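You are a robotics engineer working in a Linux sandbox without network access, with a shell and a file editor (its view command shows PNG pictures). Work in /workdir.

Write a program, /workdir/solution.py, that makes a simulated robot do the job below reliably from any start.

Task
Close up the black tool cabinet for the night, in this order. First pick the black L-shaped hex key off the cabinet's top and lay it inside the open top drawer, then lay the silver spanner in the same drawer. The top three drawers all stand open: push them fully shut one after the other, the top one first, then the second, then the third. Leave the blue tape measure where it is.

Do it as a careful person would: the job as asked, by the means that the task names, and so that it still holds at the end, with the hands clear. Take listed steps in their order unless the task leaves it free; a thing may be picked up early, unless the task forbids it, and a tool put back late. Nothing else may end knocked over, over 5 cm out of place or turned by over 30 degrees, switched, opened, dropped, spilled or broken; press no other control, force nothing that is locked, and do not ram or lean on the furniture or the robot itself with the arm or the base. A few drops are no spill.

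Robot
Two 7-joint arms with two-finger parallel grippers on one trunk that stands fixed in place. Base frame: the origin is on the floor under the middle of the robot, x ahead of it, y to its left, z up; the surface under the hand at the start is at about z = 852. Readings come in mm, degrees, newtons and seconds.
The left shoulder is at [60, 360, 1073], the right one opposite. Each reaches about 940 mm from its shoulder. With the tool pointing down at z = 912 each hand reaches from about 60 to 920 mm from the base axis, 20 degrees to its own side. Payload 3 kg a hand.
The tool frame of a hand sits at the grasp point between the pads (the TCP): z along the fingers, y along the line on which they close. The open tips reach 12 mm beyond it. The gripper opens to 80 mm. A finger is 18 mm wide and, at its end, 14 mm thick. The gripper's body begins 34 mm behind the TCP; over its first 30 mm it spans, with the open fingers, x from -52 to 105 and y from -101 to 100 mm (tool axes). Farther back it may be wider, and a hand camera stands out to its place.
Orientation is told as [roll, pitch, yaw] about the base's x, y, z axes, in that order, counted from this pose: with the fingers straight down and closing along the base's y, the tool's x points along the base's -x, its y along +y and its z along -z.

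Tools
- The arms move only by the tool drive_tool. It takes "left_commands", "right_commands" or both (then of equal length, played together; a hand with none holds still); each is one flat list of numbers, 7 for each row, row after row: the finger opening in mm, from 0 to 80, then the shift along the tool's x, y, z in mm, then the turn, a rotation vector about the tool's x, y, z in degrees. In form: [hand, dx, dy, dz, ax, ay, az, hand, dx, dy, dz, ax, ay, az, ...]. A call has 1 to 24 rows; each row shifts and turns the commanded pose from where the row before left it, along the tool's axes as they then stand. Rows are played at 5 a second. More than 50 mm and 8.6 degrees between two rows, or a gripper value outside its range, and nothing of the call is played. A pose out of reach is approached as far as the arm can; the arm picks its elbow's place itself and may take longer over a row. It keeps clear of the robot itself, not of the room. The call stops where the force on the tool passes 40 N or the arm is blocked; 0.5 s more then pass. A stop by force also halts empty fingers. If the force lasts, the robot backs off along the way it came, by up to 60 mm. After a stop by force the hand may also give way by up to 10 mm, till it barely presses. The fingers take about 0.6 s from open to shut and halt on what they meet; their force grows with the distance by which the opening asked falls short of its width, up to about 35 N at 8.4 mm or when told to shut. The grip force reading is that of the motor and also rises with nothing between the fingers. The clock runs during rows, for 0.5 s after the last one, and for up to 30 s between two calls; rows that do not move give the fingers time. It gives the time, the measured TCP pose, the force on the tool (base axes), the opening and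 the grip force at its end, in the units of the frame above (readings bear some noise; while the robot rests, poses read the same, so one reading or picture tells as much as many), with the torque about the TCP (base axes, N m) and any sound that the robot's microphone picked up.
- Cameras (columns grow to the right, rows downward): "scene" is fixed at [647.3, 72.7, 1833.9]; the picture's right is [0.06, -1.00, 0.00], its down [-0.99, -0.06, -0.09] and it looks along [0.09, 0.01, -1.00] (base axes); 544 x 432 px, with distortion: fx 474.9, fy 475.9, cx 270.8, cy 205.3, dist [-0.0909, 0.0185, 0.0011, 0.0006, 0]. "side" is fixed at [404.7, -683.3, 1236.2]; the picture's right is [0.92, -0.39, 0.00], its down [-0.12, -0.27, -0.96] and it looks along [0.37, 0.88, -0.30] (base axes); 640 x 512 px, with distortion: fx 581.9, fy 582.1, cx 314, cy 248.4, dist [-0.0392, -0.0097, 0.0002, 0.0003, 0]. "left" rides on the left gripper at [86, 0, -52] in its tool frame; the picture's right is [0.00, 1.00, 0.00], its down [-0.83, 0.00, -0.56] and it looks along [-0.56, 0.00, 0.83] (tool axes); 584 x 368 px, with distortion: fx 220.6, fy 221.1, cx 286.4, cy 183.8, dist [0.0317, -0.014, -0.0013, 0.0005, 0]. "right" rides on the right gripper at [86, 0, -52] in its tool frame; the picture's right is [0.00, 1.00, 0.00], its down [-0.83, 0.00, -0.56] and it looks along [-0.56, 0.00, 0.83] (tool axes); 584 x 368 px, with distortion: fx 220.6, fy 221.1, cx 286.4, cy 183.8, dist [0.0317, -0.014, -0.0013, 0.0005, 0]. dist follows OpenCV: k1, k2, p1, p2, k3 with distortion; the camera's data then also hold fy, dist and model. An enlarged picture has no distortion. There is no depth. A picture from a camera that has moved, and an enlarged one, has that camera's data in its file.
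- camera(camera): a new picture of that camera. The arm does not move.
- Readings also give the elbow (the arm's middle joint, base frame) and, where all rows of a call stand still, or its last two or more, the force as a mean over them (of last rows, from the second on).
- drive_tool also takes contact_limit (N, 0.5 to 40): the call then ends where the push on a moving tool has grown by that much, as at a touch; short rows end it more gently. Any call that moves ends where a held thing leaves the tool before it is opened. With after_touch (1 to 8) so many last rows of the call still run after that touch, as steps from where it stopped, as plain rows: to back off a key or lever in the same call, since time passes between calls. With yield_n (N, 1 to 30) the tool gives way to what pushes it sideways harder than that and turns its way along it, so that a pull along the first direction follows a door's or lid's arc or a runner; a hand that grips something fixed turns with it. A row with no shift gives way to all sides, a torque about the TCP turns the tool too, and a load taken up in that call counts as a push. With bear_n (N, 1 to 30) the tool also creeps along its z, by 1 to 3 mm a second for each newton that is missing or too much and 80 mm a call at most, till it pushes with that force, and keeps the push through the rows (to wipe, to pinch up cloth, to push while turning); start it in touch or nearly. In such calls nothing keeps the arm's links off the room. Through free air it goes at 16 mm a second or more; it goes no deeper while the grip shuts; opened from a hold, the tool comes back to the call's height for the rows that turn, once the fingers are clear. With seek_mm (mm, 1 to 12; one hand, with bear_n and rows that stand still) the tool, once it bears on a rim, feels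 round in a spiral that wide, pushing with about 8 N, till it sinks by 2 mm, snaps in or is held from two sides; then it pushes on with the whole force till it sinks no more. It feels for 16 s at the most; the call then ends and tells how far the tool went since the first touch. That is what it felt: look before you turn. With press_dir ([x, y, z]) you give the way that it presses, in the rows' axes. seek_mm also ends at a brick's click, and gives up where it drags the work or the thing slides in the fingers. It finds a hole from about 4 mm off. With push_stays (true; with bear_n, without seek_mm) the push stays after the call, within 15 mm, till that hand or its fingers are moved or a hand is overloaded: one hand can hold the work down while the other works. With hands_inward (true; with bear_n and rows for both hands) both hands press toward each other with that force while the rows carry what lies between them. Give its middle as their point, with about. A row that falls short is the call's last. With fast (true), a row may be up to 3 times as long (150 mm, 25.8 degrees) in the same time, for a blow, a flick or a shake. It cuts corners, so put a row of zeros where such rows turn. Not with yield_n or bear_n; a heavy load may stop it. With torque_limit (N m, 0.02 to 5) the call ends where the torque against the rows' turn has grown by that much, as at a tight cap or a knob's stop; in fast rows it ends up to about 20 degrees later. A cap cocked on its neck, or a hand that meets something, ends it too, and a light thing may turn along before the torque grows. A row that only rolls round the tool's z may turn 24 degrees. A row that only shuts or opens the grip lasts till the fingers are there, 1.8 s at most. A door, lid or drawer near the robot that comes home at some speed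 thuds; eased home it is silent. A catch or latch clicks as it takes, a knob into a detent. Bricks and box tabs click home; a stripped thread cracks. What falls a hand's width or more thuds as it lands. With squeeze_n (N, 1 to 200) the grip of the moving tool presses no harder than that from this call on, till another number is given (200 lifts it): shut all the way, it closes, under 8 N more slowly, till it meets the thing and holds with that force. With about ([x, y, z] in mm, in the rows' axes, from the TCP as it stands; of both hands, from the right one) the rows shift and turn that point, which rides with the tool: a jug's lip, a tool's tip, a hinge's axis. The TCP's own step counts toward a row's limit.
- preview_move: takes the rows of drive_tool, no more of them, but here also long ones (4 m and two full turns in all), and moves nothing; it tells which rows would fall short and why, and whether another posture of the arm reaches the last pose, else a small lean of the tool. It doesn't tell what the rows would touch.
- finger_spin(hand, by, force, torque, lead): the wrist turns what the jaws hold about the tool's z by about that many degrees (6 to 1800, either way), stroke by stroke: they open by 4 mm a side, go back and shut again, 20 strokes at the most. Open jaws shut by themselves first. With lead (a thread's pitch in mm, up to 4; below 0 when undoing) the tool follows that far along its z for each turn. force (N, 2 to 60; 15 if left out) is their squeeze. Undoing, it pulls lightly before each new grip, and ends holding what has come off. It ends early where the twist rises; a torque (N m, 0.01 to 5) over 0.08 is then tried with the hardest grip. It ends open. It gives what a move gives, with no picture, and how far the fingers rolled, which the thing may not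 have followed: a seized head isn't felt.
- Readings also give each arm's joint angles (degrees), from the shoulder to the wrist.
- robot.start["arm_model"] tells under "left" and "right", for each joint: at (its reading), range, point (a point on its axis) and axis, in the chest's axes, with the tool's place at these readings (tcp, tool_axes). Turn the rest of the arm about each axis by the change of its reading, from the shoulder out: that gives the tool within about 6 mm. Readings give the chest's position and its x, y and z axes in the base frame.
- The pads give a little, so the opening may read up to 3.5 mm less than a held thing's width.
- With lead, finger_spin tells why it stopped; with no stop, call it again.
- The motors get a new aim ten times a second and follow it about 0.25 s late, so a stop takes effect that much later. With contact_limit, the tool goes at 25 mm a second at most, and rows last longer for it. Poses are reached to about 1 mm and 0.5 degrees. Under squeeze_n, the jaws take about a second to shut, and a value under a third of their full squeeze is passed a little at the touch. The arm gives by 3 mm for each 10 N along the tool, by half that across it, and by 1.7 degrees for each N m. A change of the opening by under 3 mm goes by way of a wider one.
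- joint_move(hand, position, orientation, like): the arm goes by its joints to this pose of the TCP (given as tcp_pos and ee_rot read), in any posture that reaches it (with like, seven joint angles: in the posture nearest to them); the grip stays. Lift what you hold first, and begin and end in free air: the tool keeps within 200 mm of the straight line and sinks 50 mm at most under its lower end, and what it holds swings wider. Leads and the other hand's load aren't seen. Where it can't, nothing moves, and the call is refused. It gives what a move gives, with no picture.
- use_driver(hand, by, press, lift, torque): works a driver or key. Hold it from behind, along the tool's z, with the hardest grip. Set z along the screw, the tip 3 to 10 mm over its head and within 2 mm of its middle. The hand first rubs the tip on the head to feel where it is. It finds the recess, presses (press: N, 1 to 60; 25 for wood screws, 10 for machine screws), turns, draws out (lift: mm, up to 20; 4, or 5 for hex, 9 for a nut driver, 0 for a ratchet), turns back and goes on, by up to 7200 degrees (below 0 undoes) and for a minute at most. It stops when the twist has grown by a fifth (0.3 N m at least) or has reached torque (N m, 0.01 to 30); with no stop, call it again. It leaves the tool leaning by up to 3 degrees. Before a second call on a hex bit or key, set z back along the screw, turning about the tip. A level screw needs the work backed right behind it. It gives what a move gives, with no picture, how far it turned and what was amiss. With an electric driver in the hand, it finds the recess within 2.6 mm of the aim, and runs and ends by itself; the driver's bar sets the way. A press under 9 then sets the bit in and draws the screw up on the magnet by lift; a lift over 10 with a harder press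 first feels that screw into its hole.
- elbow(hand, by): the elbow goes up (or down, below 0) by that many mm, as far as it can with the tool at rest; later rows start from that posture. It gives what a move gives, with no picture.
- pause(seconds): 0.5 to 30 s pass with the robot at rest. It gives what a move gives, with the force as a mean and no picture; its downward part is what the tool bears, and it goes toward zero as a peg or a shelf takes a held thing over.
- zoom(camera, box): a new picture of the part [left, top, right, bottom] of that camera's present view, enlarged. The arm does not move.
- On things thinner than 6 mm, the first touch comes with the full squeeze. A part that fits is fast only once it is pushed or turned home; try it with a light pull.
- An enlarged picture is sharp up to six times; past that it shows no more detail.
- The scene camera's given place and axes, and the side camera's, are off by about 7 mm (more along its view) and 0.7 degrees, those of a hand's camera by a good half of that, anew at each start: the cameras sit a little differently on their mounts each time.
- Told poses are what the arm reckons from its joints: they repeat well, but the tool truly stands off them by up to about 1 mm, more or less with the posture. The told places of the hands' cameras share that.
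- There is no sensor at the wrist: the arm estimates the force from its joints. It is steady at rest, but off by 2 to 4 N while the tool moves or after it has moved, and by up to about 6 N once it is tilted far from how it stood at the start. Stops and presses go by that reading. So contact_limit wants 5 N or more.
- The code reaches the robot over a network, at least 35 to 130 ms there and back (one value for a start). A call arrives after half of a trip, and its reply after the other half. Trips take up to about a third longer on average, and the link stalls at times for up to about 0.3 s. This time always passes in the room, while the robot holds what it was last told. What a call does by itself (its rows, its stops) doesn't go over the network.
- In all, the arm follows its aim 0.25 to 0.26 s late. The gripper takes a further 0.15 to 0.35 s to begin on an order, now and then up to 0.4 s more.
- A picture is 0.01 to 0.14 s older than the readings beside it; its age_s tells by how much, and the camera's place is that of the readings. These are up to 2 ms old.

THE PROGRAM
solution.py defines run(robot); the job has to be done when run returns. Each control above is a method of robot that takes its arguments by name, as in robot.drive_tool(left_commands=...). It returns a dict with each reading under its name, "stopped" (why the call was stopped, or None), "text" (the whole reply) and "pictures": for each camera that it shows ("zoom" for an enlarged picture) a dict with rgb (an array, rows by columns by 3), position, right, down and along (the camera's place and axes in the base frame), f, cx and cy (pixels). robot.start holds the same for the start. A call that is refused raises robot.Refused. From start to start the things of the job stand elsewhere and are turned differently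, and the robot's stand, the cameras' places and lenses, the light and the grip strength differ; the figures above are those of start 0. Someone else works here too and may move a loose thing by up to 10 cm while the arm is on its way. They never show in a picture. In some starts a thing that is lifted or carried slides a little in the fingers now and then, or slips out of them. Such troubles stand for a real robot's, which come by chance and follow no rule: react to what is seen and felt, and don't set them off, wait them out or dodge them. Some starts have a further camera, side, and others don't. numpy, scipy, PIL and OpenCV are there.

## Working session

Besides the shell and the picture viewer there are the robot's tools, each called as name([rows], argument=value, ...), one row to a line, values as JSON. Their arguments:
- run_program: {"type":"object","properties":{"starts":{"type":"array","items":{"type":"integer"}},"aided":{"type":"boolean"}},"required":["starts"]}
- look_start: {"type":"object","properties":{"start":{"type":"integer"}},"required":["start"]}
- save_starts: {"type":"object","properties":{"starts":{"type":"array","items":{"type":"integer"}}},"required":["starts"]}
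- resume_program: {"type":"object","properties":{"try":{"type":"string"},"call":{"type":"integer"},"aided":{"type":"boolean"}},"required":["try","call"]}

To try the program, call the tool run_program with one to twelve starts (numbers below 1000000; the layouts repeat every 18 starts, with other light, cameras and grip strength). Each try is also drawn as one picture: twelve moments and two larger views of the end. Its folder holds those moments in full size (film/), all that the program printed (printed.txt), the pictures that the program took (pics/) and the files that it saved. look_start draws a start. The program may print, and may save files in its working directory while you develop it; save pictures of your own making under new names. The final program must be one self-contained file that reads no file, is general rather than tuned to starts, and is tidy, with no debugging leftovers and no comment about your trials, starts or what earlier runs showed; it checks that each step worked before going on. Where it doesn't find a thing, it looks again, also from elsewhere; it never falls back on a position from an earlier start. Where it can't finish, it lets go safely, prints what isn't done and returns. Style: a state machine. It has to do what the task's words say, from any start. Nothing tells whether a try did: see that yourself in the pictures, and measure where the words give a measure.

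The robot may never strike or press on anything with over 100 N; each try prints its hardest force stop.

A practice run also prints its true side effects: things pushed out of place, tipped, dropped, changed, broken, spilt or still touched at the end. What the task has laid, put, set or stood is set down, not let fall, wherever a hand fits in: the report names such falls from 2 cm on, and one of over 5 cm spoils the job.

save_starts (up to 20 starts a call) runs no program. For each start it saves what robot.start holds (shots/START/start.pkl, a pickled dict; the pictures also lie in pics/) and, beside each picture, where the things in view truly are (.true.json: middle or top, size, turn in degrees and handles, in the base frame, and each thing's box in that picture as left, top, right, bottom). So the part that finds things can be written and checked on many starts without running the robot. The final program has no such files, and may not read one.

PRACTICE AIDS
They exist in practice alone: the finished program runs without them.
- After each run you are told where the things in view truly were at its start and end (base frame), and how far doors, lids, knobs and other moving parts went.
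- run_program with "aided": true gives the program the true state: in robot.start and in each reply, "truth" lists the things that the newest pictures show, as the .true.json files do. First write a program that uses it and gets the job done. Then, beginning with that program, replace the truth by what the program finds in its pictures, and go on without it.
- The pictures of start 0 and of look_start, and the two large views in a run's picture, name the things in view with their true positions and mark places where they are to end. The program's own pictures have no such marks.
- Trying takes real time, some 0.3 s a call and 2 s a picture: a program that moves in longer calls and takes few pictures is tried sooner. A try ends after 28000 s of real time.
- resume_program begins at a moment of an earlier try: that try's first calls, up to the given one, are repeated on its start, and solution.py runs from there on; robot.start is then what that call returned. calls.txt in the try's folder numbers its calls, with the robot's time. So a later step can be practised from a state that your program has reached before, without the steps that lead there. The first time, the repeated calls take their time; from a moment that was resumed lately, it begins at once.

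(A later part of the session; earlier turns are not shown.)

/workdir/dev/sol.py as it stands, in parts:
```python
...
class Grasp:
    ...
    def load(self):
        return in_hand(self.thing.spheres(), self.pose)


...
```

run_program(starts=[0], aided=true)

```text
start 0: the program ran to its end; ended at 325 s after 234 calls; force stops 0; side effects: none; picture: runs/003_start0/film.png
truly, at the start (base frame, mm): large hex key middle [691.0, 276.0, 965.0], turned -129.0 degrees; top tool cabinet drawer inside top [764.0, 57.0, 852.0], turned -45.0 degrees; spanner middle [897.0, 154.0, 964.0], turned 87.0 degrees; top tool cabinet drawer middle [701.0, -6.0, 872.0], slid to 220.0 (shut 0.0, open 375.0); second tool cabinet drawer middle [786.0, 79.0, 779.0], slid to 100.0 (shut 0.0, open 375.0); third tool cabinet drawer middle [786.0, 79.0, 685.0], slid to 100.0 (shut 0.0, open 375.0); tape measure middle [803.0, 371.0, 993.0], turned -135.0 degrees
truly, at the end (base frame, mm): large hex key middle [781.0, 232.0, 965.0], turned -117.0 degrees; spanner middle [823.0, 166.0, 856.0], turned 22.0 degrees; top tool cabinet drawer middle [856.0, 150.0, 872.0], slid to -0.0 (shut 0.0, open 375.0); second tool cabinet drawer middle [856.0, 150.0, 779.0], slid to -0.0 (shut 0.0, open 375.0); third tool cabinet drawer middle [856.0, 150.0, 685.0], slid to -0.0 (shut 0.0, open 375.0); lid middle [286.0, 753.0, 1186.0], turned -45.0 degrees; hand cleaner tub middle [286.0, 753.0, 1142.0], turned -45.0 degrees
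truly, parts that move: top tool cabinet drawer slides from 0 (shut) to 375 (open) mm: 220 at the start, 0 to 220 on the way, -0 at the end; second tool cabinet drawer slides from 0 (shut) to 375 (open) mm: 100 at the start, -0 to 100 on the way, -0 at the end; third tool cabinet drawer slides from 0 (shut) to 375 (open) mm: 100 at the start, 0 to 100 on the way, -0 at the end; fourth tool cabinet drawer slides from 0 (shut) to 375 (open) mm: 0 at the start, 0 to 0 on the way, 0 at the end; fifth tool cabinet drawer slides from 0 (shut) to 375 (open) mm: 0 at the start, 0 to 0 on the way, 0 at the end
r: 1']
  #211 topush t290.4 right n6 p[610.3, -49.3, 743.6] r[0.3, -45.0, 45.0] F[0.6, 0.7, -1.3] g0.0/25.3 q[-7, 60, 36, 122, 3, -33, -45]  ['stops so far: 1']
  #213 topush t292.6 right n5 p[610.1, -48.6, 741.2] r[-0.2, -44.6, 45.4] F[-0.4, -0.2, -1.0] g0.0/25.6 q[-6, 60, 35, 122, 3, -33, -45]  ['stops so far: 1']
  #215 topush t294.7 right n4 p[609.0, -48.0, 738.3] r[0.8, -44.6, 44.7] F[0.0, 0.4, 0.2] g0.0/25.5 q[-6, 60, 35, 121, 3, -33, -45]  ['stops so far: 1']
  #217 push t297.8 right n12 p[636.8, -13.7, 727.9] r[-0.2, -44.7, 45.3] F[-3.0, -3.5, 2.7] g0.0/25.7 q[1, 63, 32, 112, 4, -29, -43]  ['stops so far: 1']
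   a -90.4 [-4.6 -0.4  2.7]
  #218 push t301.5 right n16 p[679.2, 29.2, 726.3] r[-0.1, -45.3, 45.2] F[-1.0, -1.4, -0.3] g0.0/25.3 q[8, 67, 29, 98, 7, -23, -43]  ['stops so far: 1']
   a -30.1 [-1.7 -0.3 -0.3]
  #219 push t302.7 right n3 p[686.4, 36.1, 726.8] r[-0.1, -45.2, 44.7] F[-2.5, -2.9, -0.2] g0.0/25.3 q[10, 67, 28, 96, 9, -21, -42]  ['stops so far: 1']
   a -20.1 [-3.8 -0.3 -0.2]
  #220 push t305.5 right n11 p[694.4, 43.3, 727.2] r[0.2, -44.9, 44.9] F[-1.3, -2.0, 0.6] g0.0/25.4 q[11, 68, 28, 93, 9, -19, -42]  ['stops so far: 1']
   a -9.4 [-2.3 -0.5  0.6]
  #221 push t307.3 right n6 p[698.2, 47.3, 727.5] r[0.2, -44.9, 44.9] F[0.3, -0.3, 0.7] g0.0/25.3 q[12, 68, 27, 92, 9, -18, -42]  ['heard: click', 'stops so far: 1']
   a -3.9 [ 0.  -0.4  0.7]
  #222 push t308.7 right n4 p[701.2, 50.1, 726.7] r[0.2, -44.9, 44.9] F[0.2, -0.8, 1.6] g0.0/25.2 q[12, 69, 27, 90, 9, -18, -42]  ['stops so far: 1']
   a 0.2 [-0.4 -0.7  1.6]
  #223 push t310.1 right n3 p[701.2, 50.1, 726.6] r[-0.2, -45.2, 45.2] F[-6.0, -6.2, 2.9] g0.0/25.9 q[12, 69, 27, 90, 9, -18, -42]  ['stops so far: 1']
   a 0.2 [-8.6 -0.1  2.9]
  #224 push t311.9 right n6 p[701.2, 50.2, 726.8] r[-0.1, -44.6, 44.9] F[-18.3, -17.9, 6.9] g0.0/25.5 q[13, 69, 26, 90, 10, -18, -42]  ['stops so far: 1']
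   a 0.3 [-25.6   0.3   6.9]
   end a 0.3 [-25.5   0.4   6.8]
  #226 push t314.7 right n6 p[664.7, 14.7, 727.4] r[-0.2, -45.0, 45.1] F[1.2, 1.1, -0.2] g0.0/24.9 q[6, 65, 30, 103, 6, -25, -42]  ['stops so far: 1']
[('top t', -0.0), ('secon', -0.0), ('third', -0.0), ('fourt', 0.0), ('fifth', 0.0)]
  #230 park t319.3 right n13 p[636.2, -14.0, 1110.6] r[-0.2, -44.9, 45.0] F[-0.9, 0.0, 0.2] g0.0/25.3 q[-17, 9, 51, 122, 21, 9, -34]  ['stops so far: 1']
  #232 park t324.2 right n21 p[278.2, -620.8, 1202.9] r[0.0, 0.2, -50.1] F[-0.9, 1.5, 0.2] g0.0/25.5 q[-61, -40, 8, 136, 5, 84, -5]  ['stops so far: 1']
```

```bash
cd /workdir; cut -c1-230 runs/003_start0/printed.txt | sed 's/ q\[.*\] \(.*\)\[/ \1[/' | head -150
```

```text
  #2 park t1.9 left n6 p[400.1, 360.3, 1202.7] r[-0.1, -0.1, -0.1] F[-0.5, -2.2, -0.3] g80.1/0.1 q[7, -40, -5, 136, -3, 84, 3]  
  #4 park t6.0 right n17 p[278.2, -620.3, 1203.9] r[0.1, 0.0, -50.0] F[0.8, -1.1, -0.3] g80.1/0.2 q[-15, -45, -24, 135, -17, 87, 18]  
hex key [152. 230.] -174.0 pick left pose [118.0, 226.0, 972.0, 6.0, 0.0] off 7 skew 0.0 open 34.0 cost 6 -> [-72.0, 160.0, 864.0, 12.0, 0.0] n3
survey not allowed [ -60.  160. 1130. -280.    0.]
  #10 survey t12.0 left n18 p[504.2, 243.3, 1166.9] r[-0.1, 0.1, -117.5] F[-2.1, 1.1, -1.1] g80.1/0.1 q[35, -19, -18, 124, -6, 75, -98]  
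  #11 survey t16.2 left n18 p[547.7, 197.7, 1153.2] r[0.1, -0.2, -165.6] F[-1.8, 0.0, 0.0] g80.1/0.1 q[103, -35, -69, 114, -32, 82, -122] stopped in row 9 (left hand): the arm was blocked (forearm on something outside); the comman
  #15 survey t21.3 left n16 p[579.6, 161.1, 1141.4] r[-0.3, 0.0, -57.0] F[-1.2, -0.2, -0.3] g80.1/0.0  ['stops so far: 1']
  #16 survey t24.9 left n15 p[608.1, 126.8, 1130.7] r[0.0, 0.0, 45.0] F[-1.9, 0.5, -0.2] g80.1/0.1  ['stops so far: 1']
  #20 survey t29.2 left n12 p[608.7, 127.3, 1129.8] r[0.0, 0.2, -35.1] F[-0.3, -0.5, -0.6] g80.1/0.0  ['stops so far: 1']
  #23 hover t31.7 left n3 p[608.5, 126.9, 1129.7] r[0.0, 0.2, -34.9] F[-0.5, -0.7, -0.2] g80.1/0.0  ['stops so far: 1']
  #25 hover t35.0 left n13 p[686.8, 300.1, 1068.1] r[-0.3, 0.1, 51.2] F[-1.5, -1.4, 1.2] g80.1/0.1  ['stops so far: 1']
  #27 hover t36.9 left n1 p[687.0, 299.3, 1068.6] r[0.2, 0.0, 51.0] F[0.2, -0.8, -1.0] g80.1/0.2  ['stops so far: 1']
  #29 hover t38.8 left n1 p[686.8, 300.3, 1068.4] r[0.1, 0.0, 51.0] F[-0.7, -0.3, -1.0] g80.1/0.1  ['stops so far: 1']
  #31 hover t40.7 left n1 p[687.9, 299.9, 1069.6] r[0.1, 0.0, 51.0] F[-1.1, 0.4, -0.6] g80.1/0.0  ['stops so far: 1']
  #34 above t42.6 left n3 p[687.9, 300.0, 1069.6] r[0.1, 0.0, 51.0] F[-1.3, -0.1, -0.8] g33.8/0.0  ['stops so far: 1']
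  #35 above t44.6 left n7 p[687.1, 299.7, 993.6] r[0.1, 0.0, 51.0] F[-1.7, 0.9, -0.6] g33.8/0.0  ['stops so far: 1']
  #38 down t47.5 left n5 p[687.6, 299.1, 976.3] r[-0.5, 0.0, 51.1] F[-1.4, -1.0, 0.9] g33.8/0.0  ['stops so far: 1']
  #39 down t50.0 left n14 p[686.6, 299.2, 972.4] r[0.3, 0.0, 51.0] F[-1.1, 0.1, -0.8] g33.8/0.1 q[61, 39, -65, 104, 40, 64, 32] stopped in row 10 (left hand): the force on the tool changed by as much as was asked; the commanded po
touch dz [-0.7 -0.1  0.4 -0.  -0. ] [-0.8  1.3 -0.7]
  #41 down t51.8 left n1 p[686.5, 299.2, 973.7] r[-0.4, 0.0, 51.0] F[-0.9, -0.5, -0.2] g33.8/0.1  ['stops so far: 1']
after up [-0.9  0.3  1.5  0.   0. ] [-1.6 -0.5  0.4]
  #43 close t54.5 left n3 p[686.2, 299.3, 973.5] r[-0.4, 0.0, 51.0] F[-0.4, -1.5, -0.4] g0.0/26.7  ['stops so far: 1']
closed 0.0 [-0.9 -0.9  0. ]
  #46 carry t57.5 left n6 p[688.3, 300.0, 1004.4] r[0.0, 0.0, 51.0] F[-1.9, -1.0, 0.2] g0.0/27.1  ['stops so far: 1']
  #47 carry t60.5 left n12 p[599.6, 118.6, 1003.8] r[0.1, 0.0, 57.0] F[-0.9, 0.1, 0.2] g0.0/27.3  ['stops so far: 1']
held {'name': 'large hex key', 'centre': [781.0, 232.0, 965.0], 'size': [109.0, 45.0, 9.0], 'yaw': -117.0, 'tilt': 0, 'foot_top_z': [960.0, 969.0]}
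  #50 lay t65.1 left n14 p[599.3, 119.4, 933.9] r[0.1, 0.0, 56.9] F[0.2, -0.8, -0.3] g0.0/27.5  ['stops so far: 1']
  #51 lay t68.3 left n13 p[599.2, 119.6, 868.5] r[0.1, 0.0, 56.9] F[-1.9, -0.2, 0.1] g0.0/27.2  ['stops so far: 1']
  #52 lay t71.0 left n14 p[599.9, 118.8, 864.3] r[0.1, 0.0, 56.9] F[-0.4, -1.2, 0.7] g0.0/27.0 q[79, 44, -59, 115, 50, 51, 50] stopped in row 10 (left hand): the force on the tool changed by as much as was asked; the commanded pos
lay dz [ 0.2 -0.1  0.3 -0.1  0. ] [-1.  -0.4  0.8]
  #54 lay t72.8 left n1 p[599.9, 118.4, 865.4] r[0.1, 0.0, 56.9] F[-0.6, -0.7, -0.4] g0.0/27.3  ['stops so far: 1']
  #55 lay t74.6 left n3 p[599.9, 118.4, 865.4] r[0.1, 0.0, 56.9] F[-1.0, -0.6, -0.2] g29.1/0.1  ['stops so far: 1']
  #56 lay t78.0 left n14 p[599.4, 119.6, 1004.2] r[-0.1, 0.0, 57.0] F[-0.7, -0.7, -1.6] g29.1/0.1  ['stops so far: 1']
  #57 lay t79.8 left n3 p[599.5, 119.7, 1004.0] r[-0.1, 0.0, 57.0] F[-1.1, -0.4, -1.8] g80.1/0.1  ['stops so far: 1']
spanner [163. -25.] 42.0 SLIDE left pose [163.0, -25.0, 975.0, -188.0, 40.0] off 2 skew -50.0 open 73.0 cost 59 -> [100.0, 40.0, 976.0, -228.0, 40.0] n2
  #60 hover t83.4 left n3 p[599.5, 119.7, 1004.0] r[-0.1, 0.0, 57.0] F[-1.1, -1.5, -1.4] g80.1/0.0  ['stops so far: 1']
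  #62 hover t87.7 left n18 p[688.3, 144.0, 1070.4] r[0.1, 0.1, -67.0] F[-1.4, 0.3, -1.0] g80.1/0.1  ['stops so far: 1']
  #63 hover t91.7 left n17 p[857.9, 124.4, 1056.4] r[-0.2, 39.9, -143.0] F[-1.1, 2.1, 0.9] g80.1/0.2  ['stops so far: 1']
  #65 hover t93.6 left n1 p[859.3, 125.1, 1054.5] r[-0.1, 40.0, -143.0] F[-1.1, 1.6, 0.9] g80.1/0.0  ['stops so far: 1']
  #67 hover t95.4 left n1 p[857.9, 125.3, 1054.3] r[-0.1, 40.0, -143.0] F[0.0, 1.2, 1.6] g80.1/0.0  ['stops so far: 1']
  #69 hover t97.3 left n1 p[858.6, 125.3, 1054.4] r[0.8, 40.1, -142.4] F[-1.1, 0.8, 0.9] g80.1/0.1  ['stops so far: 1']
  #72 above t99.1 left n3 p[858.6, 125.3, 1054.3] r[0.8, 40.1, -142.4] F[-1.0, 1.3, 2.5] g72.9/0.0  ['stops so far: 1']
  #73 above t101.2 left n7 p[897.1, 154.1, 996.5] r[-0.2, 40.0, -143.4] F[-1.4, 1.4, 1.1] g72.9/0.1  ['stops so far: 1']
  #76 down t104.0 left n5 p[896.8, 154.3, 979.3] r[-0.3, 40.0, -142.9] F[-0.7, 0.8, 0.9] g72.9/0.1  ['stops so far: 1']
  #77 down t106.6 left n14 p[896.9, 154.1, 975.2] r[0.0, 40.1, -143.2] F[-2.1, 1.2, 2.7] g72.9/0.1 q[38, 65, -41, 52, 2, 48, -119] stopped in row 10 (left hand): the force on the tool changed by as much as was asked; the commanded
touch dz [ 0.1  0.1  0.2 -0.1  0.1] [-1.1  2.3  1.5]
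  #79 down t108.4 left n1 p[897.0, 154.2, 976.3] r[0.0, 40.1, -143.1] F[-2.4, 1.4, 1.5] g72.9/0.1  ['stops so far: 1']
after up [ 0.1  0.1  1.2 -0.1  0.1] [-0.6  2.4  0.8]
  #81 close t111.5 left n3 p[896.8, 153.1, 980.9] r[0.3, 40.3, -143.0] F[-2.2, 1.1, 7.5] g0.0/19.6  ['stops so far: 1']
closed 0.0 [-0.9  2.3  7.6]
  #84 slide t116.4 left n15 p[807.2, 156.4, 981.3] r[0.3, 40.2, 177.3] F[0.3, 0.0, 4.7] g0.0/19.6  ['stops so far: 1']
  #87 slide t119.6 left n3 p[807.1, 156.2, 981.4] r[0.3, 40.2, 177.3] F[-1.2, 0.9, 0.8] g29.1/0.1  ['stops so far: 1']
  #88 slide t122.0 left n9 p[758.3, 158.2, 1052.5] r[-0.2, 39.6, 177.0] F[-1.8, 0.2, 0.8] g29.1/0.2  ['stops so far: 1']
  #89 slide t123.9 left n3 p[758.2, 158.3, 1052.9] r[-0.2, 39.6, 177.0] F[-2.0, 0.0, 0.5] g79.9/0.1  ['stops so far: 1']
slid to [103.  38.] -8.0 expected [100.  40.] -48.0
spanner [103.  38.] -8.0 pick left pose [90.0, 40.0, 973.0, -188.0, 5.0] off 15 skew 0.0 open 47.0 cost 17 -> [-116.0, 40.0, 865.0, -204.0, 5.0] n3
  #92 hover t127.3 left n3 p[758.2, 158.3, 1052.9] r[-0.2, 39.6, 177.0] F[-1.6, -0.4, 0.8] g79.9/0.0  ['stops so far: 1']
  #94 hover t129.7 left n8 p[794.1, 143.4, 1069.9] r[0.1, 4.9, -143.3] F[-1.0, 0.4, 0.0] g79.9/0.0  ['stops so far: 1']
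  #96 hover t131.6 left n1 p[794.2, 143.9, 1069.8] r[0.0, 4.9, -142.8] F[-1.3, 0.2, -0.3] g79.9/0.0  ['stops so far: 1']
  #100 above t134.6 left n3 p[794.2, 143.9, 1069.8] r[0.0, 4.9, -142.8] F[-0.8, 0.7, -0.2] g46.9/0.1  ['stops so far: 1']
  #101 above t136.6 left n7 p[799.9, 149.3, 994.4] r[0.0, 4.9, -142.8] F[-2.1, -0.7, 0.1] g46.9/0.0  ['stops so far: 1']
  #103 above t138.4 left n1 p[800.0, 148.6, 995.1] r[0.0, 5.0, -143.3] F[-1.0, -1.1, 0.9] g46.9/0.0  ['stops so far: 1']
  #105 above t140.3 left n1 p[800.1, 147.6, 994.7] r[0.0, 4.9, -143.3] F[-1.3, -0.5, -0.2] g46.9/0.1  ['stops so far: 1']
  #107 above t142.2 left n1 p[799.0, 148.5, 995.1] r[-0.1, 5.7, -142.8] F[-1.2, -0.6, 1.6] g46.9/0.0  ['stops so far: 1']
  #109 down t143.9 left n5 p[799.6, 147.6, 976.2] r[0.1, 5.0, -142.8] F[-0.4, 0.4, -0.1] g46.9/0.1  ['stops so far: 1']
  #110 down t146.1 left n13 p[799.6, 147.6, 973.2] r[0.0, 5.0, -142.8] F[-1.3, 0.6, 1.4] g46.9/0.0 q[29, 47, -20, 66, 11, 66, -131] stopped in row 8 (left hand): the force on the tool changed by as much as was asked; the commanded
touch dz [-0.4 -0.4  0.5  0.2  0. ] [-0.8  1.7  1.1]
  #112 down t147.9 left n1 p[799.3, 147.7, 974.1] r[-0.2, 4.5, -142.8] F[-2.4, 0.6, 0.0] g46.9/0.0  ['stops so far: 1']
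after up [-0.4 -0.3  1.5  0.2 -0.4] [-0.6  1.8  1.1]
  #114 close t150.6 left n3 p[799.5, 147.6, 974.3] r[-0.2, 4.6, -142.8] F[-1.4, 0.0, 0.2] g12.2/34.5  ['stops so far: 1']
closed 12.2 [-0.9  0.9  0.6]
  #117 carry t153.6 left n6 p[799.9, 149.0, 1004.4] r[0.0, 4.9, -143.3] F[-1.5, -0.6, -1.6] g12.2/35.3  ['stops so far: 1']
  #118 carry t156.6 left n12 p[654.0, 2.7, 1004.3] r[0.1, 5.2, -158.7] F[-1.0, 0.5, -0.9] g12.2/35.5  ['stops so far: 1']
  #120 carry t158.4 left n1 p[653.8, 3.4, 1004.8] r[0.1, 5.2, -159.3] F[-2.2, -1.0, -0.6] g12.2/35.0  ['stops so far: 1']
  #122 carry t160.3 left n1 p[653.7, 2.5, 1004.8] r[0.0, 4.7, -158.8] F[-1.8, 0.3, -1.3] g12.2/34.8  ['stops so far: 1']
  #124 carry t162.2 left n1 p[653.5, 2.6, 1004.5] r[0.1, 5.1, -159.3] F[-1.7, -0.2, -0.3] g12.2/34.7  ['stops so far: 1']
held {'name': 'spanner', 'centre': [666.0, 9.0, 994.0], 'size': [174.0, 30.0, 9.0], 'yaw': 21.0, 'tilt': 1, 'foot_top_z': [989.0, 999.0], 'handles': [[667.0, 8.0, 994.0]]}
  #126 lay t165.7 left n14 p[654.0, 3.8, 935.5] r[-0.4, 5.2, -158.8] F[-1.4, 0.1, -1.1] g12.2/34.5  ['stops so far: 1']
  #127 lay t168.8 left n13 p[654.4, 3.7, 872.3] r[-0.3, 5.3, -158.8] F[-1.6, 0.3, 0.5] g12.2/34.7  ['stops so far: 1']
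  #128 lay t171.8 left n19 p[654.2, 3.9, 866.3] r[0.1, 5.0, -158.7] F[-2.4, 0.4, 1.8] g12.2/35.0 q[44, 39, -14, 96, 7, 44, -131] stopped in row 12 (left hand): the force on the tool changed by as much as was asked; the commanded p
lay dz [1.  0.3 1.6 0.3 0. ] [-1.8  1.7  1.7]
  #130 lay t173.7 left n1 p[654.3, 3.6, 867.1] r[0.1, 5.1, -158.7] F[-1.3, 0.1, -0.4] g12.2/34.8  ['stops so far: 1']
  #131 lay t175.2 left n3 p[654.3, 3.6, 867.2] r[0.1, 5.1, -158.7] F[-1.1, 0.5, 0.5] g33.3/0.0  ['stops so far: 1']
  #132 lay t178.6 left n14 p[653.6, 3.3, 1004.2] r[-0.2, 4.9, -159.1] F[-0.7, -1.3, -1.5] g33.3/0.1  ['stops so far: 1']
  #133 lay t180.4 left n3 p[653.6, 3.4, 1004.6] r[-0.2, 4.9, -159.1] F[-1.2, -1.2, -0.8] g80.1/0.0  ['stops so far: 1']
  #137 park t186.9 left n23 p[400.6, 360.6, 1203.2] r[0.0, 0.0, 0.0] F[-1.4, -0.5, 0.1] g80.1/0.1  ['stops so far: 1']
push 0 right [-304. -120.  914.    0.  -45.] [ -49. -120.  914.    0.  -45.]
  #141 park t188.9 left n1 p[400.8, 360.1, 1203.2] r[0.1, 0.0, -0.2] F[-0.8, 0.5, -0.7] g80.1/0.0  ['stops so far: 1']
survey not allowed [ -60.   40. 1130.  -80.    0.]
  #143 survey t192.2 right n13 p[482.2, -272.9, 1163.0] r[-0.1, 0.1, -41.8] F[-1.4, -1.7, 1.1] g80.1/0.1  ['stops so far: 1']
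  #144 survey t196.0 right n12 p[693.3, 41.9, 1129.1] r[0.0, 0.0, -34.9] F[-0.6, 0.0, 0.6] g80.1/0.0  ['stops so far: 1']
survey not allowed [ -60.   40. 1130.    0.    0.]
  #148 survey t201.1 right n16 p[692.6, 42.5, 1129.4] r[0.1, -0.1, 45.3] F[0.3, -0.7, 1.0] g80.1/0.1  ['stops so far: 1']
survey not allowed [ -60.   40. 1130.   80.    0.]
  #152 survey t206.6 right n16 p[693.3, 43.2, 1129.9] r[0.2, 0.0, 125.0] F[0.6, 0.7, 0.2] g80.1/0.0  ['stops so far: 1']
  #155 topush t209.8 right n3 p[693.2, 43.2, 1129.9] r[0.2, 0.0, 125.0] F[0.1, 0.8, 0.2] g0.0/25.3  ['stops so far: 1']
  #157 topush t214.0 right n14 p[632.8, -241.9, 1109.4] r[0.0, -45.3, 44.7] F[0.1, -1.5, -0.9] g0.0/25.4  ['stops so far: 1']
  #159 topush t216.8 right n10 p[633.7, -243.8, 913.9] r[0.3, -44.9, 45.0] F[1.2, -0.3, -0.9] g0.0/25.4  ['stops so far: 1']
  #161 topush t218.7 right n1 p[634.2, -243.2, 915.1] r[0.4, -44.9, 44.9] F[0.4, -0.4, -1.3] g0.0/25.5  ['stops so far: 1']
  #163 topush t220.5 right n1 p[634.1, -242.9, 913.7] r[-0.1, -45.3, 44.8] F[0.3, -0.7, -0.3] g0.0/25.5  ['stops so far: 1']
  #165 topush t222.4 right n1 p[633.0, -243.2, 913.9] r[-0.1, -45.3, 44.8] F[0.8, -0.6, -0.7] g0.0/24.9  ['stops so far: 1']
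  #167 push t225.5 right n12 p[665.3, -212.3, 913.4] r[-0.1, -44.5, 45.3] F[-2.4, -1.9, -0.8] g0.0/25.5  ['stops so far: 1']
   a -210.7 [-3.   0.4 -0.8]
  #168 push t229.3 right n16 p[707.3, -169.5, 913.8] r[0.0, -45.1, 45.1] F[-4.5, -2.9, -1.0] g0.0/25.9  ['stops so far: 1']
   a -150.7 [-5.2  1.1 -1. ]
  #169 push t233.0 right n16 p[750.8, -126.2, 913.7] r[0.0, -45.1, 45.1] F[-0.8, -4.2, -1.5] g0.0/25.8  ['stops so far: 1']
   a -89.4 [-3.5 -2.4 -1.5]
  #170 push t236.8 right n15 p[792.8, -83.8, 914.0] r[0.5, -44.7, 44.7] F[-1.9, -4.3, 0.8] g0.0/25.7  ['stops so far: 1']
   a -29.7 [-4.4 -1.7  0.8]
  #171 push t238.0 right n3 p[800.0, -76.9, 913.9] r[0.0, -45.0, 45.2] F[-3.2, -2.3, -1.2] g0.0/25.2  ['stops so far: 1']
   a -19.7 [-3.9  0.6 -1.2]
  #172 push t240.6 right n10 p[807.1, -69.5, 914.1] r[0.0, -45.0, 45.1] F[0.3, -2.2, -1.1] g0.0/25.6  ['heard: click', 'stops so far: 1']
   a -9.5 [-1.3 -1.8 -1.1]
  #173 push t242.4 right n6 p[812.1, -66.4, 913.7] r[0.0, -45.1, 45.1] F[0.7, -1.9, 0.4] g0.0/25.5  ['stops so far: 1']
   a -3.7 [-0.8 -1.8  0.4]
  #174 push t243.8 right n4 p[813.8, -62.9, 913.4] r[0.1, -45.0, 44.7] F[-0.8, -0.1, -0.4] g0.0/25.6  ['stops so far: 1']
   a -0.1 [-0.6  0.5 -0.4]
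  #175 push t245.2 right n4 p[814.2, -63.0, 913.9] r[-0.2, -45.0, 45.1] F[-7.5, -4.1, 0.6] g0.0/25.1  ['stops so far: 1']
   a 0.2 [-8.2  2.4  0.6]
  #176 push t247.3 right n6 p[814.4, -63.2, 914.1] r[-0.2, -44.8, 45.1] F[-1.0, -0.9, 0.2] g0.0/25.4 q[11, 47, 15, 86, 47, 11, -71] stopped in row 6 (right hand): the force on the tool changed by as much as was asked; the commande
   a 0.2 [-1.3  0.1  0.2]
   end a 0.1 [-0.6 -0.5 -0.2]
  #178 push t250.3 right n6 p[772.3, -105.1, 914.2] r[-0.2, -44.8, 45.1] F[1.7, -0.1, -0.3] g0.0/25.3  ['stops so far: 1']
[('top t', -0.0), ('secon', 100.0), ('third', 100.0), ('fourt', 0.0)]
push 1 right [-184.     0.   820.5    0.   -45. ] [-49.    0.  820.5   0.  -45. ]
  #182 topush t252.8 right n3 p[772.3, -104.8, 914.1] r[-0.2, -44.8, 45.1] F[1.7, 0.7, 0.2] g0.0/25.7  ['stops so far: 1']
  #183 topush t254.3 right n4 p[717.9, -157.9, 913.6] r[-0.2, -44.8, 45.0] F[1.7, 0.7, 0.3] g0.0/25.4  ['stops so far: 1']
  #185 topush t256.6 right n8 p[633.5, -73.0, 821.6] r[0.3, -45.1, 44.7] F[0.0, 0.6, -0.3] g0.0/25.8  ['stops so far: 1']
  #187 topush t258.4 right n1 p[634.1, -74.3, 820.2] r[0.4, -45.1, 44.7] F[0.9, -0.5, -0.4] g0.0/25.6  ['stops so far: 1']
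  #189 topush t260.3 right n1 p[634.2, -74.3, 820.3] r[-0.2, -44.8, 45.1] F[1.3, -1.0, -0.3] g0.0/25.6  ['stops so far: 1']
  #191 topush t262.9 right n1 p[633.0, -74.0, 820.9] r[0.3, -45.1, 45.2] F[1.3, -0.4, 0.5] g0.0/25.6  ['stops so far: 1']
  #193 push t266.0 right n12 p[664.1, -42.5, 820.2] r[-0.5, -45.0, 45.3] F[-3.5, -4.4, -1.8] g0.0/25.7  ['stops so far: 1']
   a -91.5 [-5.6 -0.6 -1.8]
  #194 push t269.8 right n16 p[707.3, 0.7, 820.4] r[0.1, -44.9, 44.9] F[-2.6, -4.0, -1.3] g0.0/25.5  ['stops so far: 1']
   a -30.4 [-4.7 -1.  -1.3]
  #195 push t270.9 right n3 p[715.1, 8.5, 820.6] r[0.0, -45.0, 45.0] F[-3.1, -2.8, -2.4] g0.0/25.4  ['stops so far: 1']
   a -19.4 [-4.2  0.2 -2.4]
  #196 push t273.5 right n10 p[724.2, 14.6, 821.0] r[0.0, -45.1, 45.0] F[-0.8, -1.2, -0.5] g0.0/25.3  ['stops so far: 1']
   a -8.6 [-1.4 -0.3 -0.5]
  #197 push t275.1 right n5 p[726.6, 19.6, 820.4] r[0.0, -45.1, 45.0] F[0.9, 0.3, 0.3] g0.0/25.8  ['stops so far: 1']
   a -3.4 [ 0.8 -0.4  0.3]
  #198 push t276.5 right n4 p[728.8, 21.0, 820.3] r[0.0, -45.1, 45.0] F[-1.1, -1.2, 1.1] g0.0/25.5  ['heard: click', 'stops so far: 1']
   a -0.8 [-1.6 -0.1  1.1]
  #199 push t277.9 right n4 p[729.4, 21.6, 820.6] r[0.0, -45.0, 45.0] F[-6.6, -6.7, 1.5] g0.0/25.3  ['stops so far: 1']
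   a 0.0 [-9.4 -0.1  1.5]
  #200 push t279.9 right n6 p[729.4, 21.6, 821.1] r[0.0, -44.7, 44.8] F[-20.1, -9.2, 14.6] g0.0/25.3 q[10, 56, 31, 91, 52, -10, -81] stopped in row 6 (right hand): the force on the tool changed by as much as was asked; the command
   a 0.0 [-20.7   7.7  14.6]
   end a 0.1 [-3.7  0.3  1.8]
  #202 push t282.8 right n6 p[687.2, -19.4, 820.9] r[0.0, -44.6, 44.8] F[1.0, 0.0, -1.6] g0.0/25.3  ['stops so far: 1']
[('top t', -0.0), ('secon', -0.0), ('third', 100.0), ('fourt', 0.0), ('fifth', 0.0)]
```

```bash
cd /workdir; grep "#11 \|#39 " runs/003_start0/printed.txt | cut -c100-900; python3 - <<'E'
import pickle
P=pickle.load(open('/workdir/runs/003_start0/pics.pkl','rb'))
for i,p in enumerate(P[:16]): print(i,p['tag'],p['cam'],p['now']['t'],p['now']['left_elbow'],p['T']['large hex key']['centre'],'large hex key' in p['seen'])
E
ls runs/003_start0/film
```

```text
1 q[103, -35, -69, 114, -32, 82, -122] stopped in row 9 (left hand): the arm was blocked (forearm on something outside); the commanded pose is now the measured one ['the left forearm leant on something, up to 22 N', 'stops so far: 1', 'stopped in row 9 (left hand): the arm was blocked (forearm on something outside); the commanded pose is now the measured one']
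1, 39, -65, 104, 40, 64, 32] stopped in row 10 (left hand): the force on the tool changed by as much as was asked; the commanded pose now lies on the row's line, as far along as the tool got ['stops so far: 1', "stopped in row 10 (left hand): the force on the tool changed by as much as was asked; the commanded pose now lies on the row's line, as far along as the tool got"]
0 scene scene 7.1 [-77.9, 382.9, 1368.1] [691.0, 276.0, 965.0] True
1 topzoom scene 7.1 [-77.9, 382.9, 1368.1] [691.0, 276.0, 965.0] True
2 topzoom scene 7.1 [-77.9, 382.9, 1368.1] [691.0, 276.0, 965.0] True
3 survey left 17.3 [171.1, 495.0, 1349.0] [691.0, 276.0, 965.0] True
4 survey left 26.0 [135.9, 216.1, 1356.1] [691.0, 276.0, 965.0] True
5 survey left 30.3 [149.1, 259.0, 1371.0] [691.0, 276.0, 965.0] True
6 hover left 40.7 [218.1, 216.9, 1320.8] [691.0, 276.0, 965.0] True
7 above left 45.7 [229.9, 201.1, 1302.1] [781.0, 232.0, 965.0] True
8 close left 55.6 [234.0, 199.1, 1298.2] [781.0, 232.0, 965.0] True
9 held left 61.6 [139.0, 167.0, 1324.9] [781.0, 232.0, 965.0] True
10 laid left 80.9 [139.0, 169.9, 1325.8] [781.0, 232.0, 965.0] True
11 hover left 97.3 [300.1, 185.9, 1209.9] [781.0, 232.0, 965.0] True
12 above left 102.3 [338.1, 209.9, 1156.9] [781.0, 232.0, 965.0] True
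13 close left 112.6 [338.0, 208.2, 1153.0] [781.0, 232.0, 965.0] True
14 slide left 117.5 [281.0, 255.0, 1289.1] [781.0, 232.0, 965.0] True
15 slid left 125.0 [224.0, 274.1, 1341.9] [781.0, 232.0, 965.0] True
00_0s.png
01_21s.png
02_41s.png
03_65s.png
04_92s.png
05_110s.png
06_138s.png
07_166s.png
08_208s.png
09_252s.png
10_284s.png
11_325s.png
```

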